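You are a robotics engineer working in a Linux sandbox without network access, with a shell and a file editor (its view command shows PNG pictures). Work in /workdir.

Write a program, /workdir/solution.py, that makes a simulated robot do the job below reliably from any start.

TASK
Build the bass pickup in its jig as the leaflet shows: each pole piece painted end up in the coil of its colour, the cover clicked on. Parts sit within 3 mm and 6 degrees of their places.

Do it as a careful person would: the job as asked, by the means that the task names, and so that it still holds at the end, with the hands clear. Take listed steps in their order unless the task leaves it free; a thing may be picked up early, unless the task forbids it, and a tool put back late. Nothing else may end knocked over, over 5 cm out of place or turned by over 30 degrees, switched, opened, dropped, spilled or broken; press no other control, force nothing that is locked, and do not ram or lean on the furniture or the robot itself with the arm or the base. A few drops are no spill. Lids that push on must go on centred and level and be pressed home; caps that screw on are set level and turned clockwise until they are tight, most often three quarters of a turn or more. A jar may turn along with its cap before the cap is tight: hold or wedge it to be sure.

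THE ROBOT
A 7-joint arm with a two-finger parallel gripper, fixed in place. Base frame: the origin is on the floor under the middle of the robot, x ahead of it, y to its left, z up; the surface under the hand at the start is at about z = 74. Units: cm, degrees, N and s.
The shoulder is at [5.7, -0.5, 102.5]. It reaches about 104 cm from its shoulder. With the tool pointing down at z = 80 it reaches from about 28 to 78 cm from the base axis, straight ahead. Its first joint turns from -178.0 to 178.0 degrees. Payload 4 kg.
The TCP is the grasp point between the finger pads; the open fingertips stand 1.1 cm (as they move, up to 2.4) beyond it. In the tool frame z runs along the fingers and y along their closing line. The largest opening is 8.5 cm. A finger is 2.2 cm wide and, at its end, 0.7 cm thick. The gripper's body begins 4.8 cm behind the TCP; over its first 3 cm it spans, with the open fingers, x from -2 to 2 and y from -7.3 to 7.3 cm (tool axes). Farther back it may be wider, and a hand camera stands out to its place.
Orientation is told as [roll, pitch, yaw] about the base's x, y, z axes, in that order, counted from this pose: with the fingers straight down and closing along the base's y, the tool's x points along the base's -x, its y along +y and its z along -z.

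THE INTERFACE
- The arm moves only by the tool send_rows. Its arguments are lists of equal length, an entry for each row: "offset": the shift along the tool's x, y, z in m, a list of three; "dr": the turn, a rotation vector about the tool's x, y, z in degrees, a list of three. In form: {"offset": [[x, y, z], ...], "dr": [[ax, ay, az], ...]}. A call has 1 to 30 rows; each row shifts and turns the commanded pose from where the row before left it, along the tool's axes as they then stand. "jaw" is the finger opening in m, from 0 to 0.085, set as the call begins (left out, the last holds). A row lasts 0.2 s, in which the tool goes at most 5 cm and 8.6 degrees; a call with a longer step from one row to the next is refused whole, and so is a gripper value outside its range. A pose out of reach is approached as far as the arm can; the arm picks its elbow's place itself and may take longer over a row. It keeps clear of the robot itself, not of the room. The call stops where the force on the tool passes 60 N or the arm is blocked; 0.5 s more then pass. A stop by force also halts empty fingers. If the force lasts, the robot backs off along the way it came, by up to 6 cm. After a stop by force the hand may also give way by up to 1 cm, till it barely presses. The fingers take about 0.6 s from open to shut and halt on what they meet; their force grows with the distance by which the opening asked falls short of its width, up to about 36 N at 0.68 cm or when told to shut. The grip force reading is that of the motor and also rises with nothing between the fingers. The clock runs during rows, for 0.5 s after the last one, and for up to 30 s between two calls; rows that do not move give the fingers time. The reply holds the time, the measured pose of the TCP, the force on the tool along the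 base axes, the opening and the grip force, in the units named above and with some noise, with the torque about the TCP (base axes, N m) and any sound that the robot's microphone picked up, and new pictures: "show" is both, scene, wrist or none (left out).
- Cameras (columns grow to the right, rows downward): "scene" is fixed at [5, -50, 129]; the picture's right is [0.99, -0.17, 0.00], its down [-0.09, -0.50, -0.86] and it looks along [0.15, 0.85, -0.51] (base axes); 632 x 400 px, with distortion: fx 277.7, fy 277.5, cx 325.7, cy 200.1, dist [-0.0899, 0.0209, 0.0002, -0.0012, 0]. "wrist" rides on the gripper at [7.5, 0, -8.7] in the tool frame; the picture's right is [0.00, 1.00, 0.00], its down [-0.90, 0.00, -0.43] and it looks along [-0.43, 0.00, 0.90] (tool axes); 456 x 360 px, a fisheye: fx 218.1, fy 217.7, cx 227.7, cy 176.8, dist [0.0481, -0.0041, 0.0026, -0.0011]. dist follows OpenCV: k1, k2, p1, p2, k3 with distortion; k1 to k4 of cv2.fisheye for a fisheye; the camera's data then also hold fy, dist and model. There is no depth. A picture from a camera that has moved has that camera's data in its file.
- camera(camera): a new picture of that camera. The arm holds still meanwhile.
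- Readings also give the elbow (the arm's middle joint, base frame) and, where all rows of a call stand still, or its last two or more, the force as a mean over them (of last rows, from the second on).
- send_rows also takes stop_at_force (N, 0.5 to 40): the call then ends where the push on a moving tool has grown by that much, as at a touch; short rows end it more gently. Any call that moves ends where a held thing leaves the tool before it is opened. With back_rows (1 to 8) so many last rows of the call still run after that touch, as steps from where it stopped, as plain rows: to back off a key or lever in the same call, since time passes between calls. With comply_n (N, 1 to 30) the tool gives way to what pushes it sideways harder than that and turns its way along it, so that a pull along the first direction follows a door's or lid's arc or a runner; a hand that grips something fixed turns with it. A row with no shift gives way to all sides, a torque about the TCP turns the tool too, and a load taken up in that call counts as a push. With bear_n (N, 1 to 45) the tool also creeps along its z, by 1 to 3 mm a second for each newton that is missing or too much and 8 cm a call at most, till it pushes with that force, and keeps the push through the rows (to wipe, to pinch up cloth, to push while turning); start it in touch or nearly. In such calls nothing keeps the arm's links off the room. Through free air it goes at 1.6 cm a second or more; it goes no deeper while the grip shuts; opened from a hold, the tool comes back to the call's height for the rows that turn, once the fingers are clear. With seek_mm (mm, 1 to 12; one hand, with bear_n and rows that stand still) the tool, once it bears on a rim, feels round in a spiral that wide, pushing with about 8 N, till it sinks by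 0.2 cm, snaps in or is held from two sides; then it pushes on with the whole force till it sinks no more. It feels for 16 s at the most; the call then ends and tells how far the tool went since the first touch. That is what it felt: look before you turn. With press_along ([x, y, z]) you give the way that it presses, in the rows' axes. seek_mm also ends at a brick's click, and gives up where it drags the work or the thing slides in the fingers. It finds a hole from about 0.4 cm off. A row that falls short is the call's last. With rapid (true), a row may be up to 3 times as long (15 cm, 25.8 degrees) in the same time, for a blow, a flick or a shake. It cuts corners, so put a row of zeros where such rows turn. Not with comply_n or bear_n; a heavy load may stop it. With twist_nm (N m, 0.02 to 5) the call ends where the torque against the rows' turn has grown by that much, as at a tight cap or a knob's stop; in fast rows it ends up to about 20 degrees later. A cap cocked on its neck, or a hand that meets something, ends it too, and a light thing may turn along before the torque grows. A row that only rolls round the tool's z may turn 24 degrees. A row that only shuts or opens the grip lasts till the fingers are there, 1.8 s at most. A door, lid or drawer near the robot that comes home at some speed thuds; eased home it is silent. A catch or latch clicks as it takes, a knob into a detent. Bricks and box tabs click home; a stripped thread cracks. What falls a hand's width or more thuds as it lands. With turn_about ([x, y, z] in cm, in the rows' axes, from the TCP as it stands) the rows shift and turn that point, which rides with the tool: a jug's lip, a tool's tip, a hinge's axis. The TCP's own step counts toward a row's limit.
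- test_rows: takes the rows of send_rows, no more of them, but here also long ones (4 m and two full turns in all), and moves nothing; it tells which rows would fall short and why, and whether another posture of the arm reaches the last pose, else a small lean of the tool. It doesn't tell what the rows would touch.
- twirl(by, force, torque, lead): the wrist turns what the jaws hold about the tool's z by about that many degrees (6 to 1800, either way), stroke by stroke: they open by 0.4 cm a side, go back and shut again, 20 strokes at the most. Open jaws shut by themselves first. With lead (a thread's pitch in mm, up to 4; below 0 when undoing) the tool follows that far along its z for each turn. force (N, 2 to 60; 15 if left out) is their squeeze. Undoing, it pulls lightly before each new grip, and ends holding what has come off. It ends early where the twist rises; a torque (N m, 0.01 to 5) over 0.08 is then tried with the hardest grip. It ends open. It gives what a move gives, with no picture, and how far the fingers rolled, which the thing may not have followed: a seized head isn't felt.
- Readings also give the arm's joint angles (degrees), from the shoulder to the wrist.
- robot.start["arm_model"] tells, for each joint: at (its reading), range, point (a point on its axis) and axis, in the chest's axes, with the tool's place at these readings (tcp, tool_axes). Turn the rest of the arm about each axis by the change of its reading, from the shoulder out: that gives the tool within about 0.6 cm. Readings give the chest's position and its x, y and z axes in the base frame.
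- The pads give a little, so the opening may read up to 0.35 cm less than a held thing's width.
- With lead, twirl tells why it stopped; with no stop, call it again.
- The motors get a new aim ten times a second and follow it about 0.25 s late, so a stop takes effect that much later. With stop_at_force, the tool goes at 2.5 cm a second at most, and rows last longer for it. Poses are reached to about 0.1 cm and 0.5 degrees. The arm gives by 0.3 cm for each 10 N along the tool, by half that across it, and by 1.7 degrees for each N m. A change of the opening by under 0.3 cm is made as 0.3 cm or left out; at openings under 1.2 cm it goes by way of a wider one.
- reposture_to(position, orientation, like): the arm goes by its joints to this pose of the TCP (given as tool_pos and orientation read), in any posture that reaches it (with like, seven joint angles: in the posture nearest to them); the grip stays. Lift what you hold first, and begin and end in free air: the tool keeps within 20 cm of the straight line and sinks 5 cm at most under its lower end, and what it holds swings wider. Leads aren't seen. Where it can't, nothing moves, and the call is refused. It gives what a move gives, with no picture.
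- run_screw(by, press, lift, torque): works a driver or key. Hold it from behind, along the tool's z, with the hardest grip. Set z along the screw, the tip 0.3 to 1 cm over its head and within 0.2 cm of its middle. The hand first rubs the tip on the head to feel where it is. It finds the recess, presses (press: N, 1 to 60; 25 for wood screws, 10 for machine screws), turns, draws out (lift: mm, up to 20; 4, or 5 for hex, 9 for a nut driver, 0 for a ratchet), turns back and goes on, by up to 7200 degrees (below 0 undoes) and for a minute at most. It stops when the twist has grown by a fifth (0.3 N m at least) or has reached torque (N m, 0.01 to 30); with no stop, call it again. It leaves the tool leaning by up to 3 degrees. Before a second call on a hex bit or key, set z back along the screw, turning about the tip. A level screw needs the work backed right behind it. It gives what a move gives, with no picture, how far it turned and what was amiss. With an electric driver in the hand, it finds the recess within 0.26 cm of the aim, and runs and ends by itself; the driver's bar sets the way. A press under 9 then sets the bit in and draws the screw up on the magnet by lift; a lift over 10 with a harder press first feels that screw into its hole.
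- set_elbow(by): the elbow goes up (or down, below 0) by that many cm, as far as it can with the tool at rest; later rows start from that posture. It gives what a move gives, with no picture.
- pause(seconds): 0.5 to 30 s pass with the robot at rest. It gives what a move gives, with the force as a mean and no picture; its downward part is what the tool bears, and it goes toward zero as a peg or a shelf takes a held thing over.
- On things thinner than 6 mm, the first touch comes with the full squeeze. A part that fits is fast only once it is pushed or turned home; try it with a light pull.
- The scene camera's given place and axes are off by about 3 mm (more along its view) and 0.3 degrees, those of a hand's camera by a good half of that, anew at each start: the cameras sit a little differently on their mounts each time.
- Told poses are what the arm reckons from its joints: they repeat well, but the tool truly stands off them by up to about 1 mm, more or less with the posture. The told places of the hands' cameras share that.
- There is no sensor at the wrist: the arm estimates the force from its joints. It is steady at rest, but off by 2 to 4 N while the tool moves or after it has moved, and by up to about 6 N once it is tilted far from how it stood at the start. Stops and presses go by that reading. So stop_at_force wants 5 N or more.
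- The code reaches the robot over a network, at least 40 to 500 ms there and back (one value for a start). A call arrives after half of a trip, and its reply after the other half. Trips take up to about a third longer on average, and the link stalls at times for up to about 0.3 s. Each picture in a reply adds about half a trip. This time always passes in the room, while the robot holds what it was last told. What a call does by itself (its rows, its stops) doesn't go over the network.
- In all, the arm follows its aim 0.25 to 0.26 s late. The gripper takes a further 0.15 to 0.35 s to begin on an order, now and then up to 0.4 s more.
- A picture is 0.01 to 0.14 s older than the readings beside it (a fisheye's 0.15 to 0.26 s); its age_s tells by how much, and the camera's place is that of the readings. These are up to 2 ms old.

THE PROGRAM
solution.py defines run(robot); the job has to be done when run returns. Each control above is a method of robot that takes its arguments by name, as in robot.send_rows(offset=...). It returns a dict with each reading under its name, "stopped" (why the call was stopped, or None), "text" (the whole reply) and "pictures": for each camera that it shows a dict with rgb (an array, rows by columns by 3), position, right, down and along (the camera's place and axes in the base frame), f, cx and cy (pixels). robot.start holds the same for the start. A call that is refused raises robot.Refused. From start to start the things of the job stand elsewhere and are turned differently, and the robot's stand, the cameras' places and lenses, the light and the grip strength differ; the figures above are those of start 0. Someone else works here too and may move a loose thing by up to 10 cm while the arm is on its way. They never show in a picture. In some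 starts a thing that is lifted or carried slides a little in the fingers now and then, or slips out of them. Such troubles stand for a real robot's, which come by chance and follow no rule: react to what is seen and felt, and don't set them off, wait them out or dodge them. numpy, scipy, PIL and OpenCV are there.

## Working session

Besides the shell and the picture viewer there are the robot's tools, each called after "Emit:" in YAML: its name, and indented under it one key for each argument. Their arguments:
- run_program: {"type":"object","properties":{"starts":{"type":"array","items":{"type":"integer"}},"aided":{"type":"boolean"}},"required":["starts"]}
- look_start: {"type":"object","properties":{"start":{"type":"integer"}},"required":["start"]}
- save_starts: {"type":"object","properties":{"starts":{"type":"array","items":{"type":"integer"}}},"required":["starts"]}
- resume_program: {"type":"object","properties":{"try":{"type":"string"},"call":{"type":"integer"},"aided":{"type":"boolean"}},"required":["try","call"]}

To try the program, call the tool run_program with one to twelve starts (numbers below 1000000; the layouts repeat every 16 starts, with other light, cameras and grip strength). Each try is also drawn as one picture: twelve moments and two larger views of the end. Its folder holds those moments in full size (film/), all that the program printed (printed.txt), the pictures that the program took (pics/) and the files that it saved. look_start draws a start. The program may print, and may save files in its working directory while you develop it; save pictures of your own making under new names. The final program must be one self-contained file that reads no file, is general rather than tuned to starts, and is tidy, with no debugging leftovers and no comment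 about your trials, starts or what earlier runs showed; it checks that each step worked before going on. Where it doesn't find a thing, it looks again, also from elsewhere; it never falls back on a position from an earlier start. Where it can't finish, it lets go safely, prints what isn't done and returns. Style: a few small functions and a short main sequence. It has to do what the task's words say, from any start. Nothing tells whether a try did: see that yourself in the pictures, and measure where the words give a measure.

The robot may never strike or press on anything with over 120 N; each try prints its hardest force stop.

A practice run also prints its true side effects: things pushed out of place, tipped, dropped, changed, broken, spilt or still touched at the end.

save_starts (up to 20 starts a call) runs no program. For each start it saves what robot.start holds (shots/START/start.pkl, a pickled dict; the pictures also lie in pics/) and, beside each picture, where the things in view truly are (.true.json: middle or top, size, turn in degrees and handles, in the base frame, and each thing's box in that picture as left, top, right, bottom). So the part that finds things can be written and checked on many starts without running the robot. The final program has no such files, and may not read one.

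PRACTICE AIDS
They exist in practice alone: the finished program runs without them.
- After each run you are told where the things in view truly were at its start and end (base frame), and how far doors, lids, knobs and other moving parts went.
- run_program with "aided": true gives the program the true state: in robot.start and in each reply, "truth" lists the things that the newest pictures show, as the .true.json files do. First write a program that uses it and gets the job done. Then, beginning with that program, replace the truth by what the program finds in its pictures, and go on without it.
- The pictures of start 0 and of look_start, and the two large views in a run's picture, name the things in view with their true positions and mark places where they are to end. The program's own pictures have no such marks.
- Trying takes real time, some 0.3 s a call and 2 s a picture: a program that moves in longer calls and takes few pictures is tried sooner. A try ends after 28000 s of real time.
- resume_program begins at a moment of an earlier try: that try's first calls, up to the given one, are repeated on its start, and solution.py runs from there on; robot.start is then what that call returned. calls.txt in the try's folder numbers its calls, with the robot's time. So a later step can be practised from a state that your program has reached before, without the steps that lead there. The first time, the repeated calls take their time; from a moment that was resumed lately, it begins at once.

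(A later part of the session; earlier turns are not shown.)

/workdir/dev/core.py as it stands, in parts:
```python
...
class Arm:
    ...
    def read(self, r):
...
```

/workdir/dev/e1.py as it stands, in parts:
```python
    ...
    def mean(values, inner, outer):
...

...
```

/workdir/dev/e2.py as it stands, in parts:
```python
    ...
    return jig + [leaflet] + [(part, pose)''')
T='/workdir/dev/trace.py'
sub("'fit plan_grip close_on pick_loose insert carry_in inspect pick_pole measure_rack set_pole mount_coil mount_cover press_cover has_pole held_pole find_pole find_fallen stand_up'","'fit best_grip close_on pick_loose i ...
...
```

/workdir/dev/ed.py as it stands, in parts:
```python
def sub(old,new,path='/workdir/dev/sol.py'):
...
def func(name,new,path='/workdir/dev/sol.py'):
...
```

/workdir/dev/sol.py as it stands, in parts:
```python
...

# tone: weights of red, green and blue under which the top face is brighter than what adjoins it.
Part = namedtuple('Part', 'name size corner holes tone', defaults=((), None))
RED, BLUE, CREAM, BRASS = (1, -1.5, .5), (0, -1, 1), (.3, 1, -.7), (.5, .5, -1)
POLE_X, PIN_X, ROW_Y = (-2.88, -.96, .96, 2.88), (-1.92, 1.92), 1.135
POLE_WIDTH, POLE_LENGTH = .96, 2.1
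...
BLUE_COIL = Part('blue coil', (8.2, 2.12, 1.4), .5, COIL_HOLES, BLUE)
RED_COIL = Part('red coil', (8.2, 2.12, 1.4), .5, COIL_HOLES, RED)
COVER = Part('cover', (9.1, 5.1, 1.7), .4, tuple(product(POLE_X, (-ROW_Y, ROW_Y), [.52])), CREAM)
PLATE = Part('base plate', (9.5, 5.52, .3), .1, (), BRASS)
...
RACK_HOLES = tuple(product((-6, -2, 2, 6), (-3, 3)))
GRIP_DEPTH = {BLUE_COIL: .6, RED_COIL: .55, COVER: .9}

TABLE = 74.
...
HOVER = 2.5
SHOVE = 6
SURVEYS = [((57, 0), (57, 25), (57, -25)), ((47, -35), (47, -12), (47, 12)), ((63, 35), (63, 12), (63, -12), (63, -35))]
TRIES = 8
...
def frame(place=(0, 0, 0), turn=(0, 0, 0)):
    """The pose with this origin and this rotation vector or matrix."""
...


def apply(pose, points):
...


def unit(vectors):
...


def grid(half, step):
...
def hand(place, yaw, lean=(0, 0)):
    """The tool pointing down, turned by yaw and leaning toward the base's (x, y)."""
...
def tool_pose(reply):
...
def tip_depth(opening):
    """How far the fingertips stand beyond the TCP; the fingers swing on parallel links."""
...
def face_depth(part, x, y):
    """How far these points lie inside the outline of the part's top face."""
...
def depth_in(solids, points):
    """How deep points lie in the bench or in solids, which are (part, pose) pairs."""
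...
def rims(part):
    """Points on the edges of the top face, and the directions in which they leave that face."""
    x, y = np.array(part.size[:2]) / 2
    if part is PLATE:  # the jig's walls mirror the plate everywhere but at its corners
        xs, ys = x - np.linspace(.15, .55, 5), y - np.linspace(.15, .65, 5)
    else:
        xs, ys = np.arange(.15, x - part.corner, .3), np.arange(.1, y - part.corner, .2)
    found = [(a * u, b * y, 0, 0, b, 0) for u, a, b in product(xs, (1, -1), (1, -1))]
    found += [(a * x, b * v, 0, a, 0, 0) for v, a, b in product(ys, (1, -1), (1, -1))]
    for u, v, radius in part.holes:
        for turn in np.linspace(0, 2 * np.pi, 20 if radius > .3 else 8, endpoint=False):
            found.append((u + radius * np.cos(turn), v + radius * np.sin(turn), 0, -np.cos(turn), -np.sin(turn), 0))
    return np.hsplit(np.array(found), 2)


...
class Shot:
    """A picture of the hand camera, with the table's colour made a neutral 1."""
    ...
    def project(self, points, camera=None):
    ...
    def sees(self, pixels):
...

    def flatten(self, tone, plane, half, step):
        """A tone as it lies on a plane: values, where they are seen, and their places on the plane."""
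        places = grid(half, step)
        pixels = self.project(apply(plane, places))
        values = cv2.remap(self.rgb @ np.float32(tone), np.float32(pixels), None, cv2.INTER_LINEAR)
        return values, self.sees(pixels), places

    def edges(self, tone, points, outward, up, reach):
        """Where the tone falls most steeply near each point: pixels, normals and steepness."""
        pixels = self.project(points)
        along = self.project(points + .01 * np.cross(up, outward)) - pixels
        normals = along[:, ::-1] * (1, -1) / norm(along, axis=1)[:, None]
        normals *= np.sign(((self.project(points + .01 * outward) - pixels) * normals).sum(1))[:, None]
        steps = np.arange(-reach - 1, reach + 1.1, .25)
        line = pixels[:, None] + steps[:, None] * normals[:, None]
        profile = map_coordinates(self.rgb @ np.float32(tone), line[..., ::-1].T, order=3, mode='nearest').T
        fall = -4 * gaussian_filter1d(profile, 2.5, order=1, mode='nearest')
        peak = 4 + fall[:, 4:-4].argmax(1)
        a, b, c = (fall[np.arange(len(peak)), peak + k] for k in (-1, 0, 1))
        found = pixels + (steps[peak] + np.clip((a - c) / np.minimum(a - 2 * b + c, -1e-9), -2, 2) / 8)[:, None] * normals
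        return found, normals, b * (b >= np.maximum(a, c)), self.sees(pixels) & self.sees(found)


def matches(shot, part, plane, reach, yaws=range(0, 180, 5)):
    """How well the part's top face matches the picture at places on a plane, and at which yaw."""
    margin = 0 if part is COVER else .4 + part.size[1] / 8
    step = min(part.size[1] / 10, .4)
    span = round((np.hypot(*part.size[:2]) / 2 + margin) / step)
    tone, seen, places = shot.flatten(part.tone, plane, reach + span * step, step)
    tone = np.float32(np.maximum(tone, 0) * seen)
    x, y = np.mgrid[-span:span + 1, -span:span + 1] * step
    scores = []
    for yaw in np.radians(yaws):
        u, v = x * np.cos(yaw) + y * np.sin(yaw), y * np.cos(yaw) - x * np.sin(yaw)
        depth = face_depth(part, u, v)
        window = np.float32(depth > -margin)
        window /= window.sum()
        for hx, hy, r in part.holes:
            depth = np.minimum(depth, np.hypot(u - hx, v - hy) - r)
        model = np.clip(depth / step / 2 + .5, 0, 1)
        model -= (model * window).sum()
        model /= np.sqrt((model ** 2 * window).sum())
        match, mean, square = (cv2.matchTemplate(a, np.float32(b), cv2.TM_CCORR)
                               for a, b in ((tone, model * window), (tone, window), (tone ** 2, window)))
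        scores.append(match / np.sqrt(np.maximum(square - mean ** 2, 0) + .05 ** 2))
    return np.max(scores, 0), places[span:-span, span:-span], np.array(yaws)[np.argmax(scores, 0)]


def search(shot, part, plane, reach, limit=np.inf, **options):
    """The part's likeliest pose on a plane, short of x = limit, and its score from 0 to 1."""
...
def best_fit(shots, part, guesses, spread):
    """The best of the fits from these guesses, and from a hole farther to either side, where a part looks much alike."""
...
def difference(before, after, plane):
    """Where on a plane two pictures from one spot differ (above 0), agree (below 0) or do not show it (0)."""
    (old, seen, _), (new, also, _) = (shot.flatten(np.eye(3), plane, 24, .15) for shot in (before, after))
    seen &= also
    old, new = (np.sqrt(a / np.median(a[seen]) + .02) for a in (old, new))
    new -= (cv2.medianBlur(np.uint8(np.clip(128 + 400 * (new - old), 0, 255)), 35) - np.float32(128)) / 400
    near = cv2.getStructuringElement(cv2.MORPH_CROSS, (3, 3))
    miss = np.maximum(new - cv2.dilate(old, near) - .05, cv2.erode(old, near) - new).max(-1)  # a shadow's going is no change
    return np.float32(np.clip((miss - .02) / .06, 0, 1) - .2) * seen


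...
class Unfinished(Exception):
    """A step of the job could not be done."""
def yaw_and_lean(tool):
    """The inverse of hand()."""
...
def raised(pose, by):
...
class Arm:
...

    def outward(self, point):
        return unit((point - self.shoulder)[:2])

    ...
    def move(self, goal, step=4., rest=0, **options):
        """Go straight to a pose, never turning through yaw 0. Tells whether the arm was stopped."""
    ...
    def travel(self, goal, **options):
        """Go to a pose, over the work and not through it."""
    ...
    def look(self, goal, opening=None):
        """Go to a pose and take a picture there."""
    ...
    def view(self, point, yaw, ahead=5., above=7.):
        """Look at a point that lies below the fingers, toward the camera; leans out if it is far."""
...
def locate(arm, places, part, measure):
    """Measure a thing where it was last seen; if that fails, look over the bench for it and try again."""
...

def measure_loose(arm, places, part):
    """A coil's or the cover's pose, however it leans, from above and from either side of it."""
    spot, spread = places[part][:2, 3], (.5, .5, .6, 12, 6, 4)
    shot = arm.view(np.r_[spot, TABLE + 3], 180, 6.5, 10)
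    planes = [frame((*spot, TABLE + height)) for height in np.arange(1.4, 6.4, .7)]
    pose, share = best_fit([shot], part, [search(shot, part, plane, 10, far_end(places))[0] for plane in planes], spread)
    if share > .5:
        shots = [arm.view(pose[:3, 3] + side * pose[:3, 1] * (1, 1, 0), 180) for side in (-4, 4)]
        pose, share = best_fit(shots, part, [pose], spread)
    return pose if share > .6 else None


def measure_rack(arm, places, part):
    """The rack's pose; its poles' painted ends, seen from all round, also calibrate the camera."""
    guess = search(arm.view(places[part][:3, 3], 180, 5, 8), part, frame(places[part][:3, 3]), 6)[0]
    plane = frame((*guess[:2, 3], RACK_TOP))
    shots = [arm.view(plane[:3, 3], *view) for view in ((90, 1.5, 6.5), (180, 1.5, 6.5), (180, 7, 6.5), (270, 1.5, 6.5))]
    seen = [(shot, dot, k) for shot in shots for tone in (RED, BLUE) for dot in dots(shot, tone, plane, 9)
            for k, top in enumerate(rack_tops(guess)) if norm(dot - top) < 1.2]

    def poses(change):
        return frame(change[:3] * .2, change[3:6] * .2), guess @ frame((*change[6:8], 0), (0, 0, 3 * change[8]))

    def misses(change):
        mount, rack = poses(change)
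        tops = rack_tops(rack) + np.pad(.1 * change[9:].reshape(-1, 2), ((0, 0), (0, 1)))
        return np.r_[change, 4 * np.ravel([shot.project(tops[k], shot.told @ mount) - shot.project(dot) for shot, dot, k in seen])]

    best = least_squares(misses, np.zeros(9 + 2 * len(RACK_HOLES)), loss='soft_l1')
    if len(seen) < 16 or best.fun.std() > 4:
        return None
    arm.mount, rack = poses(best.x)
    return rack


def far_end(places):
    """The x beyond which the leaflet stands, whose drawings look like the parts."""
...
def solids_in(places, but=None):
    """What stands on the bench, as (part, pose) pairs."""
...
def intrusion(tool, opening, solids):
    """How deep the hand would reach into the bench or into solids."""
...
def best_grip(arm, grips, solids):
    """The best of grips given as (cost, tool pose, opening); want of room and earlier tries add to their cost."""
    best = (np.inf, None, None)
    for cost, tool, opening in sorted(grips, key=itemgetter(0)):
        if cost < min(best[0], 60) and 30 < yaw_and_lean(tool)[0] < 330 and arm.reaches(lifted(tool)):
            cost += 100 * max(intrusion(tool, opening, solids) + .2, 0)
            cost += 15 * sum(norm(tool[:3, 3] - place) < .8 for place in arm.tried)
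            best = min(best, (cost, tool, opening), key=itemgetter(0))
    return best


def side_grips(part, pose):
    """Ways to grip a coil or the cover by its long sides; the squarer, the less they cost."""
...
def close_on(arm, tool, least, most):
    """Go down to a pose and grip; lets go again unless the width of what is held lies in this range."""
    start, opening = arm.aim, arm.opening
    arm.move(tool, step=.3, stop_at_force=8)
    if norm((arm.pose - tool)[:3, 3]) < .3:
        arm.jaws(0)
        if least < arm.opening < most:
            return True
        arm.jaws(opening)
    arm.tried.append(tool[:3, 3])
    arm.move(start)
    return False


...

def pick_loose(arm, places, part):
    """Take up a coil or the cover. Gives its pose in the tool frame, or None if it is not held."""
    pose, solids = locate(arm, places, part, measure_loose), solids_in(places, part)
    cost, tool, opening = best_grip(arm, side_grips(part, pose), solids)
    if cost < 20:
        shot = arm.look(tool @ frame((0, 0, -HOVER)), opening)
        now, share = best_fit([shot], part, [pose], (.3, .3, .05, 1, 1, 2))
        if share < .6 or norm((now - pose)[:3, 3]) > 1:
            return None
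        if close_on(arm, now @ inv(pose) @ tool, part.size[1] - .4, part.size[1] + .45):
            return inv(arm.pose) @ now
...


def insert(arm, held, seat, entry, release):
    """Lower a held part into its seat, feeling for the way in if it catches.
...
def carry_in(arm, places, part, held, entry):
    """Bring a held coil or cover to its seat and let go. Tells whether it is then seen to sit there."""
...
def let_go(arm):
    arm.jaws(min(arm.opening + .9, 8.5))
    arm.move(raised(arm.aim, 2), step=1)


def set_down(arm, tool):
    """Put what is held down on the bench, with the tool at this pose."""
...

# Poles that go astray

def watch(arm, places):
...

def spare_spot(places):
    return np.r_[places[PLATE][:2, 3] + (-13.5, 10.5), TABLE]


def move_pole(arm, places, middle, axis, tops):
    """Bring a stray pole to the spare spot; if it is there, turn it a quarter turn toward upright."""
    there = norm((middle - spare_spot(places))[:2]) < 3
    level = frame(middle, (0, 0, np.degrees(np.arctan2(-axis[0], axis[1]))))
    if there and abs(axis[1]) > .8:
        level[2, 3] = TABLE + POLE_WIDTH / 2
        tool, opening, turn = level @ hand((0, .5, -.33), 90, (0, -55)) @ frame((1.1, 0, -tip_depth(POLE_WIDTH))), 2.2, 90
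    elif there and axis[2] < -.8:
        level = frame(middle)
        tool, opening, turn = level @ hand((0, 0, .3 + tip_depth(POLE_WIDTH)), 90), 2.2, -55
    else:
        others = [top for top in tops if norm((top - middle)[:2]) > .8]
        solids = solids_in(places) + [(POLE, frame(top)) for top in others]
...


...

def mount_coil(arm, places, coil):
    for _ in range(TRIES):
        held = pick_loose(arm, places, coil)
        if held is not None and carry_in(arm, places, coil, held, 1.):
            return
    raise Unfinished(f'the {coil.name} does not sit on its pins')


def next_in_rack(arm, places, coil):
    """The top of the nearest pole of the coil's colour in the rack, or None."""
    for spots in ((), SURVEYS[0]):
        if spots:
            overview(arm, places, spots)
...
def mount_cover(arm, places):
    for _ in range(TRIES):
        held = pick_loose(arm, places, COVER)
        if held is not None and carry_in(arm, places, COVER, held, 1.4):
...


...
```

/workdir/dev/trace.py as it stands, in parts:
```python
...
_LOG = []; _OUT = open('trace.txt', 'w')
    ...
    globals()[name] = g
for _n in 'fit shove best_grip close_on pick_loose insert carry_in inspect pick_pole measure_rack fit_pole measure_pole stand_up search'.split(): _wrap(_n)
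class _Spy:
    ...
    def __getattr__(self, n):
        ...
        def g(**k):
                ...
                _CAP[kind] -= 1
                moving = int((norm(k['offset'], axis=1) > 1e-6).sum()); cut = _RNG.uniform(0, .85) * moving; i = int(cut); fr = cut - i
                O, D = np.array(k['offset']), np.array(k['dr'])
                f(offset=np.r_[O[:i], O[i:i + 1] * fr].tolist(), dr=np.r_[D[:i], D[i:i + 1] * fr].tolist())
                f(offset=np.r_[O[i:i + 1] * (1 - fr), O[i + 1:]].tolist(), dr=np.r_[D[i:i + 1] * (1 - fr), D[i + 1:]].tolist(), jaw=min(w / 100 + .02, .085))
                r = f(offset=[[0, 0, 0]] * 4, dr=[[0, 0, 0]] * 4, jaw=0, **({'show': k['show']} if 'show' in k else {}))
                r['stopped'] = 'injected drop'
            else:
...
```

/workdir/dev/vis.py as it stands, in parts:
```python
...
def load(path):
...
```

```bash
cd /workdir/dev && python3 - <<'E'
from ed import *
sub('''# tone: weights of red, green and blue under which the top face is brighter than what adjoins it.
''','''# tone: weights of red, green and blue under which the top face is brighter than what adjoins it.
# Of several sets of weights, the one that gives the least counts.
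''')
sub('''POLE_X, PIN_X''','''COPPER = ((1, -1.2, 0), (0, 1, -1))
POLE_X, PIN_X''')
sub('''COVER = Part(''','''WINDING = Part('fallen coil', (7.8, 1.15, 2.12), .1, (), COPPER)
COVER = Part(''')
sub('''RED_COIL: .55, COVER: .9}''','''RED_COIL: .55, WINDING: .9, COVER: .9}''')
sub('''SHOVE = 6
''','')
sub('''    def flatten(self, tone, plane, half, step):
        """A tone as it lies on a plane: values, where they are seen, and their places on the plane."""
        places = grid(half, step)
        pixels = self.project(apply(plane, places))
        values = cv2.remap(self.rgb @ np.float32(tone), np.float32(pixels), None, cv2.INTER_LINEAR)
        return values, self.sees(pixels), places
''','''    def toned(self, tone):
        return self.rgb if tone is None else (self.rgb @ np.float32(tone).reshape(-1, 3).T).min(-1)

    def flatten(self, tone, plane, half, step):
        """A tone as it lies on a plane: values, where they are seen, and their places on the plane."""
        places = grid(half, step)
        pixels = self.project(apply(plane, places))
        return cv2.remap(self.toned(tone), np.float32(pixels), None, cv2.INTER_LINEAR), self.sees(pixels), places
''')
sub("map_coordinates(self.rgb @ np.float32(tone), line","map_coordinates(self.toned(tone), line")
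sub("shot.flatten(np.eye(3), plane, 24, .15)","shot.flatten(None, plane, 24, .15)")
sub('''def measure_rack(''','''def side_of(coil_pose):
    """The frame of a coil's winding on its +y side."""
    return coil_pose @ frame((0, BLUE_COIL.size[1] / 2, -BLUE_COIL.size[2] / 2), (-90, 0, 0))


def measure_coil(arm, places, coil):
    """A coil's pose by its flange or, if it has fallen on its side, by its winding; its +y side is the higher."""
    pose = measure_loose(arm, places, coil)
    if pose is not None:
        return pose @ frame(turn=(0, 0, 180 * (pose[2, 1] < 0)))
    side = measure_loose(arm, {**places, WINDING: places[coil]}, WINDING)
    if side is None:
        return None
    faces_jig = side[:2, 1] @ (side - places[PLATE])[:2, 3] > 0
    return side @ frame(turn=(0, 0, 180 * faces_jig)) @ inv(side_of(np.eye(4)))


def measure_rack(''')
func('pushes','''
def presses(arm, part, pose):
    """Ways to set the shut fingers on a part's top, given like grips."""
    heading = np.degrees(np.arctan2(pose[1, 0], pose[0, 0]))
    for yaw, x, y, lean in product(range(0, 360, 90), (0, -2, 2), (0, -.2, .2), range(0, 45, 5)):
        spot = apply(pose, (x, y * part.size[1], 0))
        tool = hand(spot, heading + yaw, arm.outward(spot) * lean) @ frame((0, 0, -tip_depth(0)))
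        yield 2 * abs(x) + 10 * abs(y) + lean / 3 + abs(yaw_and_lean(tool)[0] - 180) / 60, tool, 0
''')
func('shove','''
def drag(arm, part, pose, solids):
    """Press on a coil or the cover and slide it a little way, to where it is best gripped."""
    def cost(way):
        path = [frame(way * share) @ pose for share in (1 / 3, 2 / 3, 1)]
        underside = np.array([apply(there, grid(.5, .25) * part.size + (0, 0, .3 - part.size[2])) for there in path])
        return (best_grip(arm, side_grips(part, path[-1]), solids)[0] + 100 * np.maximum(depth_in(solids, underside).max((1, 2)), 0).mean()
                + 2 * norm(way) + way[:2] @ arm.outward(pose[:3, 3]) + arm.doubt(path[-1]))

    way = min((apply(frame(turn=(0, 0, yaw)), (far, 0, 0)) for yaw, far in product(range(0, 360, 45), (2.5, 6))), key=cost)
    tool = best_grip(arm, presses(arm, part, pose), solids)[1]
    if tool is None:
        raise Unfinished(f'the {part.name} is out of reach')
    arm.tried.append(frame(way) @ pose)
    if not arm.travel(raised(tool, 1.5), jaw=0, rest=1):
        arm.move(raised(tool, -.5), step=.1, stop_at_force=5)
        arm.move(frame(way) @ arm.aim, step=.3, bear_n=8, press_along=(-arm.aim[2, :3]).tolist())
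        arm.move(raised(arm.aim, HOVER), step=1)
''')
func('pick_loose','''
def pick_loose(arm, part, pose, solids):
    """Take up a coil or the cover. Gives its pose in the tool frame, or None if it is not held."""
    cost, tool, opening = best_grip(arm, side_grips(part, pose), solids)
    if cost < 20:
        shot = arm.look(tool @ frame((0, 0, -HOVER)), opening)
        now, share = best_fit([shot], part, [pose], (.3, .3, .05, 1, 1, 2))
        if share < .6 or norm((now - pose)[:3, 3]) > 1:
            arm.tried.append(tool)
            return None
        if close_on(arm, now @ inv(pose) @ tool, part.size[1] - .4, part.size[1] + .45):
            return squared(inv(arm.pose) @ now)
    drag(arm, part, pose, solids)
    return None
''')
sub('''def pick_loose(''','''def squared(held):
    """The pose in the tool frame that a part takes when the jaws close on its sides."""
    along, across = unit(held[:3, 0] * (1, 0, 1)), (0, np.sign(held[1, 1]), 0)
    return frame(held[:3, 3] * (1, 0, 1), np.column_stack([along, across, np.cross(along, across)]))


def pick_loose(''')
sub('''            cost += 100 * max(intrusion(tool, opening, solids) + .2, 0)
            cost += 15 * sum(norm(tool[:3, 3] - place) < .8 for place in arm.tried)
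''','''            cost += 100 * max(intrusion(tool, opening, solids) + .2, 0) + arm.doubt(tool)
''')
sub('''    arm.tried.append(tool[:3, 3])
    arm.move(start)''','''    arm.tried.append(tool)
    arm.move(start)''')
sub('''    def outward(self, point):''','''    def doubt(self, pose):
        """A cost for aiming at a place that has been tried before."""
        return 15 * sum(norm((pose - old)[:3, 3]) < .8 for old in self.tried)

    def outward(self, point):''')
sub('''    arm.move(raised(arm.aim, 2), step=1)
''','''    arm.move(arm.aim @ frame((0, 0, -2)), step=1)
''')
sub('''# Poles that go astray
''','''def spare_spot(places):
    return np.r_[places[PLATE][:2, 3] + (-13.5, 10.5), TABLE]


def right_coil(arm, places, coil):
    """Take a coil that lies on its side to the spare spot, and let it tip onto its flange there."""
    held = pick_loose(arm, WINDING, side_of(places[coil]), solids_in(places, coil))
    if held is not None:
        places[coil] = frame(spare_spot(places) + (0, 0, 1.8))
        tools = [side_of(places[coil] @ frame(turn=(0, 0, yaw)) @ frame(turn=(42, 0, 0))) @ inv(held) for yaw in (0, 180)]
        tool = min(tools, key=lambda tool: abs(yaw_and_lean(tool)[0] - 180))
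        set_down(arm, raised(tool, max(intrusion(tool, arm.opening + .9, []) + .1, 0)))


# Poles that go astray
''')
s=open('sol.py').read()
old='''def spare_spot(places):
    return np.r_[places[PLATE][:2, 3] + (-13.5, 10.5), TABLE]


def move_pole'''
sub(old,'def move_pole')
func('mount_coil','''
def mount_coil(arm, places, coil):
    for _ in range(TRIES):
        pose = locate(arm, places, coil, measure_coil)
        if pose[2, 1] > pose[2, 2]:
            right_coil(arm, places, coil)
            continue
        held = pick_loose(arm, coil, pose, solids_in(places, coil))
        if held is not None and carry_in(arm, places, coil, held, 1.):
            return
    raise Unfinished(f'the {coil.name} does not sit on its pins')
''')
sub("held = pick_loose(arm, places, COVER)","held = pick_loose(arm, COVER, locate(arm, places, COVER, measure_loose), solids_in(places, COVER))")
sub("'fit shove best_grip","'fit drag right_coil measure_coil best_grip",'/workdir/dev/trace.py')
E
cat > t12.py <<'E'
import sys,pickle,time; sys.path.insert(0,'/workdir/dev')
from sol import *
for run,i in (('023_start112',38),('023_start115',25),('023_start117',61),('023_start121',74),('018_start55',45),('018_start55',46),('023_start117',38),('023_start97',27),('023_start97',104),('023_start113',124),('023_start112',12),('023_start115',12),('023_start120',12),('023_start116',12)):
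    L=pickle.load(open(f'/workdir/runs/{run}/log.pkl','rb'))
    while not L[i].get('pictures'): i+=1
    white=np.median([r for r in L if r.get('tag','').endswith('overview')][0 if '023' in run else 1]['pictures']['wrist']['rgb'][40:300,60:400],axis=(0,1)) if any(r.get('tag','').endswith('overview') and r.get('pictures') for r in L) and False else np.median([r for r in L[1:] if r.get('pictures')][0]['pictures']['wrist']['rgb'][40:300,60:400],axis=(0,1))
    shot=Shot(L[i],white,np.eye(4)); t0=time.time()
    spot=shot.camera[:2,3]
    res=[search(shot,WINDING,frame((*spot,TABLE+h)),10) for h in np.arange(1.4,6.4,.7)]
    pose,share=best_fit([shot],WINDING,[r[0] for r in res],(.5,.5,.6,12,6,4))
    print(run,i,[(t['centre'],t['yaw'],t['tilt']) for t in L[i]['truth'] if 'p coil' in t['name'] and t['tilt']>20],'scores',[round(float(r[1]),2) for r in res],'share %.2f'%share,apply(pose,(0,0,-1.06)).round(1),'yaw %.0f'%np.degrees(np.arctan2(pose[1,0],pose[0,0])),pose[2,:2].round(2),'%.1fs'%(time.time()-t0))
E
python3 t12.py
```

```text
023_start112 38 [([71.9, -17.8, 75.1], -175.0, 90)] scores [0.32, 0.34, 0.59, 0.58, 0.55, 0.52, 0.49, 0.46] share 0.98 [ 72.2 -17.2  75.3] yaw 8 [0.11 0.32] 1.6s
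023_start115 25 [([67.4, -1.8, 77.0], -52.0, 78)] scores [0.49, 0.5, 0.53, 0.55, 0.52, 0.5, 0.47, 0.44] share 0.88 [67.1 -2.2 76.1] yaw 132 [ 0.16 -0.4 ] 1.4s
023_start117 61 [([64.1, -6.0, 75.1], -78.0, 90)] scores [0.69, 0.67, 0.64, 0.6, 0.57, 0.54, 0.51, 0.48] share 1.00 [64.7 -5.7 74.6] yaw 102 [-0.08 -0.5 ] 1.5s
023_start121 74 [([55.5, -10.7, 75.1], -8.0, 90)] scores [0.82, 0.83, 0.81, 0.79, 0.76, 0.72, 0.69, 0.66] share 0.83 [ 56.  -10.8  76. ] yaw 175 [-0.08  0.36] 1.7s
018_start55 45 [([57.2, -21.3, 77.0], -59.0, 76)] scores [0.78, 0.81, 0.85, 0.86, 0.84, 0.8, 0.76, 0.72] share 0.82 [ 57.1 -20.9  77.3] yaw 121 [ 0.54 -0.12] 1.7s
018_start55 46 [([57.2, -21.3, 77.0], -59.0, 76)] scores [0.75, 0.72, 0.7, 0.67, 0.64, 0.64, 0.65, 0.64] share 0.75 [ 56.4 -21.9  74.2] yaw 127 [0.08 0.08] 1.6s
023_start117 38 [([63.4, -0.2, 75.3], -77.0, 53)] scores [0.75, 0.72, 0.68, 0.64, 0.61, 0.57, 0.54, 0.5] share 0.97 [64.3 -0.  74.8] yaw 105 [-0.06 -0.11] 1.4s
023_start97 28 [([60.1, -13.3, 75.1], 174.0, 26), ([62.3, -11.2, 75.8], 0.0, 55)] scores [0.75, 0.76, 0.76, 0.74, 0.71, 0.69, 0.65, 0.62] share 0.73 [ 61.4 -11.2  73.8] yaw 4 [ 0.05 -0.1 ] 1.5s
023_start97 104 [([60.3, -13.8, 75.1], 180.0, 28)] scores [0.39, 0.37, 0.35, 0.33, 0.3, 0.28, 0.29, 0.37] share 0.88 [ 61.1 -15.4  75.9] yaw -0 [ 0.09 -0.78] 1.5s
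023_start113 124 [] scores [0.2, 0.2, 0.21, 0.2, 0.18, 0.18, 0.18, 0.17] share 0.70 [ 61.5 -12.3  74.9] yaw 6 [ 0.09 -0.57] 1.8s
023_start112 12 [] scores [0.13, 0.12, 0.12, 0.11, 0.11, 0.11, 0.11, 0.11] share 0.60 [ 66.1 -24.6  76.6] yaw 100 [ 0.01 -0.29] 1.8s
023_start115 12 [] scores [0.22, 0.21, 0.2, 0.19, 0.18, 0.16, 0.15, 0.13] share 0.93 [59.2 -8.4 75.6] yaw 115 [-0.04 -0.73] 1.8s
023_start120 12 [] scores [0.13, 0.12, 0.11, 0.11, 0.09, 0.08, 0.08, 0.07] share 0.92 [ 60.7 -16.4  76. ] yaw 87 [-0.06 -0.8 ] 1.6s
023_start116 12 [] scores [0.24, 0.25, 0.29, 0.3, 0.31, 0.3, 0.29, 0.26] share 0.73 [62.8 -9.7 77.9] yaw 89 [-0.06  0.03] 1.4s
```

```bash
cd /workdir/dev && cat > t13.py <<'E'
import sys,pickle,time; sys.path.insert(0,'/workdir/dev')
from sol import *
for run,i in (('023_start112',38),('023_start117',61),('023_start121',74)):
    L=pickle.load(open(f'/workdir/runs/{run}/log.pkl','rb'))
    white=np.median([r for r in L[1:] if r.get('pictures')][0]['pictures']['wrist']['rgb'][40:300,60:400],axis=(0,1))
    shot=Shot(L[i],white,np.eye(4)); t=[t for t in L[i]['truth'] if 'p coil' in t['name'] and t['tilt']>80][0]
    plane=frame(np.add(t['centre'],(0,0,1.0)),(0,0,t['yaw']))
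    v,seen,pl=shot.flatten(COPPER,plane,5,.05)
    across=v[60:140].mean(0); along=v[:,94:107].mean(1)
    def w(p): k=np.where(p>p.max()*.5)[0]; return (k[0]-100)*.05,(k[-1]-100)*.05
    print(run,'cam',apply(inv(plane),shot.camera[:3,3]).round(1),'across',np.round(w(across),2),'along',np.round(w(along),2),across[80:121:2].round(2))
E
python3 t13.py
```

```text
023_start112 cam [ -2.3 -10.6  19.6] across [-0.45  0.2 ] along [-4.05  3.3 ] [-0.19 -0.27 -0.33 -0.29 -0.12  0.07  0.19  0.23  0.24  0.24  0.24  0.22
  0.13 -0.01 -0.17 -0.26 -0.2  -0.09 -0.04 -0.06 -0.07]
023_start117 cam [-5.6  0.9 19.6] across [-0.25  0.5 ] along [-4.   -3.05] [-0.18 -0.17 -0.18 -0.19 -0.21 -0.24 -0.15  0.04  0.15  0.19  0.2   0.2
  0.2   0.2   0.18  0.1  -0.08 -0.25 -0.24 -0.14 -0.09]
023_start121 cam [ 4.2  9.2 19.7] across [-0.5  0.6] along [-3.55  4.15] [-0.17 -0.14 -0.06 -0.    0.06  0.13  0.19  0.23  0.24  0.25  0.25  0.24
  0.24  0.24  0.22  0.18  0.13  0.08  0.05  0.02 -0.  ]
```

```bash
cd /workdir/dev && python3 - <<'E'
from ed import *
sub('''# Of several sets of weights, the one that gives the least counts.
Part = namedtuple('Part', 'name size corner holes tone', defaults=((), None))''','''# Of several sets of weights, the one that gives the least counts. border: the rim that lacks this tone.
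Part = namedtuple('Part', 'name size corner holes tone border', defaults=((), None, 0))''')
sub("(7.8, 1.15, 2.12), .1, (), COPPER)","(8.2, 1.4, 2.12), .1, (), COPPER, .2)")
sub("    x, y = np.array(part.size[:2]) / 2\n","    x, y = np.array(part.size[:2]) / 2 - part.border\n")
sub("        depth = face_depth(part, u, v)\n","        depth = face_depth(part, u, v) - part.border\n")
func('measure_loose','''
def measure_loose(arm, places, part):
    """A coil's or the cover's pose, however it leans, from above and from either side of it."""
    spot, spread = places[part][:2, 3], (.5, .5, .6, 0 if part is WINDING else 12, 6, 4)
    shot = arm.view(np.r_[spot, TABLE + 3], 180, 6.5, 10)
    planes = [frame((*spot, TABLE + height)) for height in np.arange(1.4, 6.4, .7)]
    guesses = [search(shot, part, plane, 10, far_end(places))[0] for plane in planes]
    pose, share = best_fit([shot], part, guesses, spread)
    if share > .5:
        shots = [arm.view(pose[:3, 3] + side * pose[:3, 1] * (1, 1, 0), 180) for side in (-4, 4)]
        pose, share = best_fit(shots, part, [pose, *guesses], spread)
    return pose if share > .6 else None
''')
E
sed -i 's/(.5,.5,.6,12,6,4)/(.5,.5,.6,0,6,4)/' t12.py; python3 t12.py | sed 's/scores \[[^]]*\]//'; cd ..; ./mk "coil=.7,cover=.7,skip=1" "coil=4,cover=2"
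```

```text
023_start112 38 [([71.9, -17.8, 75.1], -175.0, 90)]  share 0.95 [ 72.2 -17.9  74.6] yaw 3 [-0.05 -0.  ] 1.5s
023_start115 25 [([67.4, -1.8, 77.0], -52.0, 78)]  share 0.90 [66.7 -3.9 73.6] yaw 138 [-0.09  0.  ] 1.4s
023_start117 61 [([64.1, -6.0, 75.1], -78.0, 90)]  share 1.00 [64.2 -5.9 74.2] yaw 102 [-0.13  0.  ] 1.3s
023_start121 74 [([55.5, -10.7, 75.1], -8.0, 90)]  share 0.83 [ 56.3 -10.   76.9] yaw 178 [-0.22  0.01] 1.6s
018_start55 45 [([57.2, -21.3, 77.0], -59.0, 76)]  share 0.63 [ 57.4 -21.7  78.7] yaw 121 [ 0.41 -0.  ] 1.5s
018_start55 46 [([57.2, -21.3, 77.0], -59.0, 76)]  share 0.77 [ 56.7 -21.   76.6] yaw 123 [0.35 0.02] 1.3s
023_start117 38 [([63.4, -0.2, 75.3], -77.0, 53)]  share 0.97 [64.6  0.  75.7] yaw 112 [-0.3   0.02] 1.2s
023_start97 28 [([60.1, -13.3, 75.1], 174.0, 26), ([62.3, -11.2, 75.8], 0.0, 55)]  share 0.78 [62.9 -9.7 77.1] yaw 6 [ 0.14 -0.01] 1.2s
023_start97 104 [([60.3, -13.8, 75.1], 180.0, 28)]  share 0.90 [ 57.3 -14.4  69.5] yaw 0 [-0.08  0.  ] 1.5s
023_start113 124 []  share 0.62 [ 60.  -11.9  74.7] yaw 8 [0.14 0.  ] 1.4s
023_start112 12 []  share 0.62 [ 65.8 -24.7  76.5] yaw 100 [-0.01  0.  ] 1.3s
023_start115 12 []  share 0.55 [58.8 -8.6 75.4] yaw 117 [-0.11  0.  ] 1.4s
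023_start120 12 []  share 0.67 [ 59.8 -16.5  74.5] yaw 86 [ 0.01 -0.  ] 1.3s
023_start116 12 []  share 0.73 [62.8 -9.7 77.8] yaw 90 [0. 0.] 1.2s
```

```bash
cd /workdir/dev && python3 - <<'E'
from ed import *
sub("cut = _RNG.uniform(0, .85) * moving; i = int(cut); fr = cut - i","""cut = _RNG.uniform(0, .85) * moving
                if _INJECT.get('edge'):
                    T = tool_pose(_LOG[-1]); ys = [T[1, 3]]
                    for o, d in zip(k['offset'][:moving], k['dr']): T = T @ frame(np.multiply(o, 100), d); ys.append(T[1, 3])
                    if ys[-1] - ys[0] > 11: cut = np.interp(ys[-1] - _RNG.uniform(5.5, 10.5), ys, range(len(ys)))
                i = int(cut); fr = cut - i""",'/workdir/dev/trace.py')
E
cd ..; ./mk "coil=.9,cover=.7,skip=1,edge=1" "coil=4,cover=2"
```

```text
(no output)
```

Emit:
run_program:
  starts: [97,112,114,115,117,121,124,118]
  aided: true

```text
start 97: the program ran to its end; ended at 290 s after 144 calls; force stops 0; side effects: none; picture: runs/025_start97/film.png
truly, at the start (base frame, cm): red pickup coil middle [60.1, -13.3, 75.1], turned 174.0 degrees; red tipped pole piece middle [63.8, 25.7, 75.8], turned -95.0 degrees; blue pickup coil middle [58.5, -21.3, 75.5], turned 35.0 degrees; blue tipped pole piece middle [63.5, 21.7, 75.8], turned -95.0 degrees; blue tipped pole piece middle [69.8, 25.1, 75.8], turned -95.0 degrees; pickup cover middle [73.4, -17.7, 75.6], turned -30.0 degrees
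truly, at the end (base frame, cm): red pickup coil middle [64.8, -1.9, 77.6], turned 90.0 degrees; red tipped pole piece middle [63.8, 25.7, 75.8], turned -95.0 degrees; red tipped pole piece middle [62.7, 13.7, 75.8], turned -95.0 degrees; red tipped pole piece middle [69.4, 21.1, 75.8], turned -95.0 degrees; red tipped pole piece middle [69.1, 17.2, 75.8], turned -95.0 degrees; blue pickup coil middle [67.1, -1.9, 77.6], turned -90.0 degrees; blue tipped pole piece middle [63.5, 21.7, 75.8], turned -95.0 degrees; blue tipped pole piece middle [63.1, 17.7, 75.8], turned -95.0 degrees; blue tipped pole piece middle [69.8, 25.1, 75.8], turned -95.0 degrees; blue tipped pole piece middle [68.7, 13.2, 75.8], turned -95.0 degrees; pickup cover middle [73.2, -8.5, 76.1], turned -103.0 degrees; coil board middle [66.0, -22.0, 74.4], turned -90.0 degrees; pickup base plate middle [66.0, -2.0, 77.2], turned -90.0 degrees; pickup jig middle [66.0, -2.0, 75.6], turned -90.0 degrees
Not finished: the cover was not found
seeks 1 sounds [] [(21, 'look', 'injected drop'), (55, 'carry_in', 'the held thing left the tool'), (72, 'look', 'injected drop'), (85, 'look', 'injected drop'), (121, 'look', 'injected drop')] cpu 28

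start 112: the program ran to its end; ended at 1078 s after 395 calls; force stops 0; side effects: none; picture: runs/025_start112/film.png
truly, at the start (base frame, cm): red pickup coil middle [64.3, -24.6, 75.5], turned -80.0 degrees; red tipped pole piece middle [68.1, 20.1, 75.8], turned -90.0 degrees; red tipped pole piece middle [68.1, 8.1, 75.8], turned -90.0 degrees; red tipped pole piece middle [74.1, 16.1, 75.8], turned -90.0 degrees; red tipped pole piece middle [74.1, 12.1, 75.8], turned -90.0 degrees; blue pickup coil middle [69.5, -27.5, 75.5], turned -86.0 degrees; blue tipped pole piece middle [68.1, 16.1, 75.8], turned -90.0 degrees; blue tipped pole piece middle [68.1, 12.1, 75.8], turned -90.0 degrees; blue tipped pole piece middle [74.1, 20.1, 75.8], turned -90.0 degrees; pickup cover middle [75.5, -23.1, 75.6], turned -84.0 degrees; pickup base plate middle [71.0, -7.0, 77.2], turned -90.0 degrees; pickup jig middle [71.0, -7.0, 75.6], turned -90.0 degrees; coil board middle [71.0, -27.0, 74.4], turned -90.0 degrees; pole rack middle [71.1, 14.1, 74.7], turned -90.0 degrees
truly, at the end (base frame, cm): red pickup coil middle [70.6, -6.9, 77.6], turned -90.0 degrees; red tipped pole piece middle [68.1, 20.1, 75.8], turned -90.0 degrees; red tipped pole piece middle [68.1, 8.1, 75.8], turned -90.0 degrees; red tipped pole piece middle [74.1, 16.1, 75.8], turned -90.0 degrees; red tipped pole piece middle [74.1, 12.1, 75.8], turned -90.0 degrees; blue pickup coil middle [72.8, -6.9, 77.3], turned -90.0 degrees; blue tipped pole piece middle [68.1, 16.1, 75.8], turned -90.0 degrees; blue tipped pole piece middle [68.1, 12.1, 75.8], turned -90.0 degrees; blue tipped pole piece middle [74.1, 20.1, 75.8], turned -90.0 degrees; blue tipped pole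 piece middle [74.1, 8.1, 75.8], turned -90.0 degrees; pickup cover middle [71.5, -6.9, 78.1], turned -90.0 degrees; pickup base plate middle [68.2, -7.1, 77.5], turned -90.0 degrees; pickup jig middle [71.0, -7.0, 75.6], turned -90.0 degrees; pole rack middle [71.1, 14.1, 74.7], turned -90.0 degrees; pickup leaflet middle [96.7, -6.2, 87.3], turned -89.0 degrees; coil board middle [71.0, -27.0, 74.4], turned -90.0 degrees
Not finished: the cover is not on
seeks 18 sounds [] [(21, 'look', 'injected drop'), (41, 'look', 'injected drop'), (54, 'look', 'injected drop'), (109, 'look', 'injected drop'), (176, 'drag', 'the force on the tool change'), (184, 'drag', 'the force on the tool change'), (219, 'look', 'injected drop')] cpu 124

start 114: the program ran to its end; ended at 446 s after 211 calls; force stops 0; side effects: none; picture: runs/025_start114/film.png
truly, at the start (base frame, cm): red pickup coil middle [54.9, -8.6, 75.1], turned -140.0 degrees; blue pickup coil middle [73.0, -16.9, 75.5], turned 139.0 degrees; pickup cover middle [66.0, -9.3, 75.5], turned 179.0 degrees; pole rack middle [66.0, 24.0, 74.7], turned -90.0 degrees; pickup base plate middle [66.0, 3.0, 77.2], turned -90.0 degrees; pickup jig middle [66.0, 3.0, 75.6], turned -90.0 degrees
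truly, at the end (base frame, cm): red pickup coil middle [64.9, 3.0, 77.6], turned 90.0 degrees; red tipped pole piece middle [63.0, 30.0, 75.8], turned -90.0 degrees; red tipped pole piece middle [63.0, 18.0, 75.8], turned -90.0 degrees; red tipped pole piece middle [69.0, 26.0, 75.8], turned -90.0 degrees; red tipped pole piece middle [69.0, 22.0, 75.8], turned -90.0 degrees; blue pickup coil middle [67.2, 3.0, 77.6], turned 90.0 degrees; blue tipped pole piece middle [63.0, 26.0, 75.8], turned -90.0 degrees; blue tipped pole piece middle [63.0, 22.0, 75.8], turned -90.0 degrees; blue tipped pole piece middle [69.0, 30.0, 75.8], turned -90.0 degrees; blue tipped pole piece middle [69.0, 18.0, 75.8], turned -90.0 degrees; pickup cover middle [66.0, 3.0, 77.8], turned 89.0 degrees; pickup base plate middle [66.0, 3.0, 77.2], turned -90.0 degrees; pickup jig middle [66.0, 3.0, 75.6], turned -90.0 degrees; pole rack middle [66.0, 24.0, 74.7], turned -90.0 degrees; pickup leaflet middle [90.8, 4.4, 87.3], turned -95.0 degrees; coil board middle [66.0, -17.1, 74.4], turned -90.0 degrees
seeks 1 sounds [(195, 'snap')] [(21, 'look', 'injected drop'), (34, 'look', 'injected drop'), (46, 'look', 'the held thing left the tool'), (69, 'look', 'injected drop'), (105, 'look', 'injected drop'), (141, 'drag', 'the force on the tool change'), (154, 'look', 'injected drop'), (167, 'look', 'injected drop'), (196, 'press_cover', 'the held thing left the tool')] cpu 61

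start 115: the program ran to its end; ended at 371 s after 177 calls; force stops 0; side effects: none; picture: runs/025_start115/film.png
truly, at the start (base frame, cm): red pickup coil middle [57.2, -8.8, 75.5], turned 115.0 degrees; blue pickup coil middle [66.5, -11.3, 75.5], turned -63.0 degrees; pickup cover middle [75.1, -7.4, 75.6], turned 72.0 degrees; pole rack middle [66.3, 29.9, 74.7], turned -94.0 degrees
truly, at the end (base frame, cm): red pickup coil middle [64.9, 8.0, 77.6], turned 89.0 degrees; red tipped pole piece middle [63.7, 36.1, 75.8], turned -94.0 degrees; red tipped pole piece middle [63.0, 24.1, 75.8], turned -94.0 degrees; red tipped pole piece middle [69.5, 31.7, 75.8], turned -94.0 degrees; red tipped pole piece middle [69.2, 27.7, 75.8], turned -94.0 degrees; blue pickup coil middle [67.1, 8.0, 77.6], turned -90.0 degrees; blue tipped pole piece middle [63.5, 32.1, 75.8], turned -94.0 degrees; blue tipped pole piece middle [63.2, 28.1, 75.8], turned -94.0 degrees; blue tipped pole piece middle [69.7, 35.7, 75.8], turned -94.0 degrees; blue tipped pole piece middle [69.0, 23.7, 75.8], turned -94.0 degrees; pickup cover middle [66.0, 8.0, 77.8], turned 90.0 degrees; pickup base plate middle [66.0, 8.0, 77.2], turned -90.0 degrees; pickup jig middle [66.0, 8.0, 75.6], turned -90.0 degrees; pole rack middle [66.3, 29.9, 74.7], turned -94.0 degrees; pickup leaflet middle [90.6, 10.3, 87.3], turned -88.0 degrees; coil board middle [66.0, -12.0, 74.4], turned -90.0 degrees
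seeks 0 sounds [(163, 'snap')] [(21, 'look', 'injected drop'), (41, 'carry_in', 'the held thing left the tool'), (54, 'look', 'injected drop'), (84, 'look', 'injected drop'), (120, 'look', 'injected drop'), (133, 'look', 'injected drop'), (164, 'press_cover', 'the held thing left the tool')] cpu 42

start 117: the program ran to its end; ended at 343 s after 147 calls; force stops 0; side effects: none; picture: runs/025_start117/film.png
truly, at the start (base frame, cm): red pickup coil middle [63.5, -16.5, 75.5], turned -94.0 degrees; blue pickup coil middle [69.5, -17.5, 75.5], turned -86.0 degrees; pickup cover middle [77.0, -17.0, 75.6], turned -95.0 degrees; pole rack middle [71.5, 24.8, 74.7], turned -96.0 degrees
truly, at the end (base frame, cm): red pickup coil middle [69.9, 3.1, 77.6], turned -90.0 degrees; red tipped pole piece middle [69.1, 31.1, 75.8], turned -96.0 degrees; red tipped pole piece middle [67.9, 19.1, 75.8], turned -96.0 degrees; red tipped pole piece middle [74.7, 26.5, 75.8], turned -96.0 degrees; red tipped pole piece middle [74.3, 22.5, 75.8], turned -96.0 degrees; blue pickup coil middle [72.2, 3.0, 77.6], turned -91.0 degrees; blue tipped pole piece middle [68.7, 27.1, 75.8], turned -96.0 degrees; blue tipped pole piece middle [68.3, 23.1, 75.8], turned -96.0 degrees; blue tipped pole piece middle [75.1, 30.5, 75.8], turned -96.0 degrees; blue tipped pole piece middle [73.9, 18.5, 75.8], turned -96.0 degrees; pickup cover middle [71.0, 3.0, 77.8], turned -90.0 degrees; pickup base plate middle [71.0, 3.0, 77.2], turned -90.0 degrees; pickup jig middle [71.0, 3.0, 75.6], turned -90.0 degrees; pole rack middle [71.5, 24.8, 74.7], turned -96.0 degrees; pickup leaflet middle [94.7, 0.3, 87.3], turned -87.0 degrees; coil board middle [71.0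, -17.0, 74.4], turned -90.0 degrees
seeks 0 sounds [(137, 'snap')] [(27, 'look', 'injected drop'), (61, 'look', 'injected drop'), (97, 'look', 'injected drop'), (138, 'press_cover', 'the held thing left the tool')] cpu 31

start 121: the program ran to its end; ended at 304 s after 145 calls; force stops 0; side effects: none; picture: runs/025_start121/film.png
truly, at the start (base frame, cm): red pickup coil middle [54.2, -22.8, 75.5], turned 26.0 degrees; red tipped pole piece middle [58.0, 25.0, 75.8], turned -90.0 degrees; red tipped pole piece middle [58.0, 13.0, 75.8], turned -90.0 degrees; blue pickup coil middle [60.9, -13.7, 75.2], turned -10.0 degrees; blue tipped pole piece middle [58.0, 21.0, 75.8], turned -90.0 degrees; blue tipped pole piece middle [58.0, 17.0, 75.8], turned -90.0 degrees; pickup cover middle [67.1, -24.9, 75.6], turned -49.0 degrees; coil board middle [61.0, -22.0, 74.4], turned -90.0 degrees; pickup base plate middle [61.0, -2.0, 77.2], turned -90.0 degrees; pickup jig middle [61.0, -2.0, 75.6], turned -90.0 degrees
truly, at the end (base frame, cm): red pickup coil middle [59.9, -1.9, 77.6], turned -90.0 degrees; red tipped pole piece middle [58.0, 25.0, 75.8], turned -90.0 degrees; red tipped pole piece middle [58.0, 13.0, 75.8], turned -90.0 degrees; red tipped pole piece middle [64.0, 21.0, 75.8], turned -90.0 degrees; red tipped pole piece middle [64.0, 17.0, 75.8], turned -90.0 degrees; blue pickup coil middle [62.1, -1.9, 77.6], turned -91.0 degrees; blue tipped pole piece middle [58.0, 21.0, 75.8], turned -90.0 degrees; blue tipped pole piece middle [58.0, 17.0, 75.8], turned -90.0 degrees; blue tipped pole piece middle [64.0, 25.0, 75.8], turned -90.0 degrees; blue tipped pole piece middle [64.0, 13.0, 75.8], turned -90.0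 degrees; pickup cover middle [61.0, -2.0, 77.8], turned -90.0 degrees; pickup base plate middle [61.0, -2.0, 77.2], turned -90.0 degrees; pickup jig middle [61.0, -2.0, 75.6], turned -90.0 degrees; pole rack middle [61.0, 19.0, 74.7], turned -90.0 degrees; pickup leaflet middle [85.3, -7.9, 87.3], turned -84.0 degrees; coil board middle [61.0, -22.0, 74.4], turned -90.0 degrees
seeks 0 sounds [(134, 'snap')] [(25, 'look', 'injected drop'), (38, 'look', 'injected drop'), (68, 'look', 'injected drop'), (81, 'look', 'injected drop')] cpu 27

start 124: the program ran to its end; ended at 395 s after 168 calls; force stops 0; side effects: none; picture: runs/025_start124/film.png
truly, at the start (base frame, cm): red pickup coil middle [63.5, -26.5, 75.5], turned -94.0 degrees; red tipped pole piece middle [68.0, 20.0, 75.8], turned -90.0 degrees; blue pickup coil middle [69.5, -27.5, 75.5], turned -86.0 degrees; blue tipped pole piece middle [68.0, 16.0, 75.8], turned -90.0 degrees; blue tipped pole piece middle [74.0, 20.0, 75.8], turned -90.0 degrees; pickup cover middle [79.8, -25.2, 75.6], turned 95.0 degrees; pole rack middle [71.0, 14.0, 74.7], turned -90.0 degrees
truly, at the end (base frame, cm): red pickup coil middle [69.9, -7.0, 77.6], turned -91.0 degrees; red tipped pole piece middle [68.0, 20.0, 75.8], turned -90.0 degrees; red tipped pole piece middle [68.0, 8.0, 75.8], turned -90.0 degrees; red tipped pole piece middle [74.0, 16.0, 75.8], turned -90.0 degrees; red tipped pole piece middle [74.0, 12.0, 75.8], turned -90.0 degrees; blue pickup coil middle [72.2, -6.9, 77.6], turned -90.0 degrees; blue tipped pole piece middle [68.0, 16.0, 75.8], turned -90.0 degrees; blue tipped pole piece middle [68.0, 12.0, 75.8], turned -90.0 degrees; blue tipped pole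 piece middle [74.0, 20.0, 75.8], turned -90.0 degrees; blue tipped pole piece middle [74.0, 8.0, 75.8], turned -90.0 degrees; pickup cover middle [71.0, -7.0, 77.8], turned 90.0 degrees; pickup base plate middle [71.0, -7.0, 77.2], turned -90.0 degrees; pickup jig middle [71.0, -7.0, 75.6], turned -90.0 degrees; pole rack middle [71.0, 14.0, 74.7], turned -90.0 degrees; pickup leaflet middle [96.0, -9.5, 87.3], turned -90.0 degrees; coil board middle [71.0, -27.0, 74.4], turned -90.0 degrees
seeks 0 sounds [(156, 'snap')] [(19, 'carry_in', 'the held thing left the tool'), (32, 'look', 'injected drop'), (45, 'look', 'injected drop'), (75, 'look', 'injected drop'), (109, 'drag', 'the force on the tool change'), (123, 'look', 'injected drop'), (157, 'press_cover', 'the held thing left the tool')] cpu 43

start 118: the program ran to its end; ended at 646 s after 258 calls; force stops 0; side effects: none; picture: runs/025_start118/film.png
truly, at the start (base frame, cm): red pickup coil middle [63.5, -31.5, 75.5], turned -94.0 degrees; red tipped pole piece middle [68.0, 15.0, 75.8], turned -90.0 degrees; red tipped pole piece middle [74.0, 11.0, 75.8], turned -90.0 degrees; red tipped pole piece middle [74.0, 7.0, 75.8], turned -90.0 degrees; blue pickup coil middle [69.5, -32.5, 75.5], turned -86.0 degrees; blue tipped pole piece middle [68.0, 11.0, 75.8], turned -90.0 degrees; blue tipped pole piece middle [68.0, 7.0, 75.8], turned -90.0 degrees; blue tipped pole piece middle [74.0, 15.0, 75.8], turned -90.0 degrees; pickup cover middle [77.4, -35.1, 75.6], turned 60.0 degrees; pole rack middle [71.0, 9.0, 74.7], turned -90.0 degrees; pickup base plate middle [71.0, -12.0, 77.2], turned -90.0 degrees
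truly, at the end (base frame, cm): red pickup coil middle [69.8, -12.0, 77.6], turned -90.0 degrees; red tipped pole piece middle [68.0, 15.0, 75.8], turned -90.0 degrees; red tipped pole piece middle [68.0, 3.0, 75.8], turned -90.0 degrees; red tipped pole piece middle [74.0, 11.0, 75.8], turned -90.0 degrees; red tipped pole piece middle [74.0, 7.0, 75.8], turned -90.0 degrees; blue pickup coil middle [72.1, -12.0, 77.6], turned -91.0 degrees; blue tipped pole piece middle [68.0, 11.0, 75.8], turned -90.0 degrees; blue tipped pole piece middle [68.0, 7.0, 75.8], turned -90.0 degrees; blue tipped pole piece middle [74.0, 15.0, 75.8], turned -90.0 degrees; blue tipped pole piece middle [74.0, 3.0, 75.8], turned -90.0 degrees; pickup cover middle [70.9, -12.0, 77.8], turned 90.0 degrees; pickup base plate middle [70.9, -12.0, 77.2], turned -90.0 degrees; pickup jig middle [71.0, -12.0, 75.6], turned -90.0 degrees; pole rack middle [71.0, 9.0, 74.7], turned -90.0 degrees; pickup leaflet middle [93.5, -10.1, 87.3], turned -90.0 degrees; coil board middle [71.0, -32.3, 74.4], turned -90.0 degrees
seeks 0 sounds [(243, 'snap')] [(21, 'look', 'injected drop'), (34, 'drag', 'the force on the tool change'), (71, 'look', 'injected drop'), (105, 'look', 'injected drop'), (121, 'drag', 'the force on the tool change'), (134, 'look', 'injected drop'), (173, 'drag', 'the force on the tool change'), (184, 'drag', 'the force on the tool change'), (197, 'look', 'injected drop'), (214, 'look', 'injected drop')] cpu 109
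```

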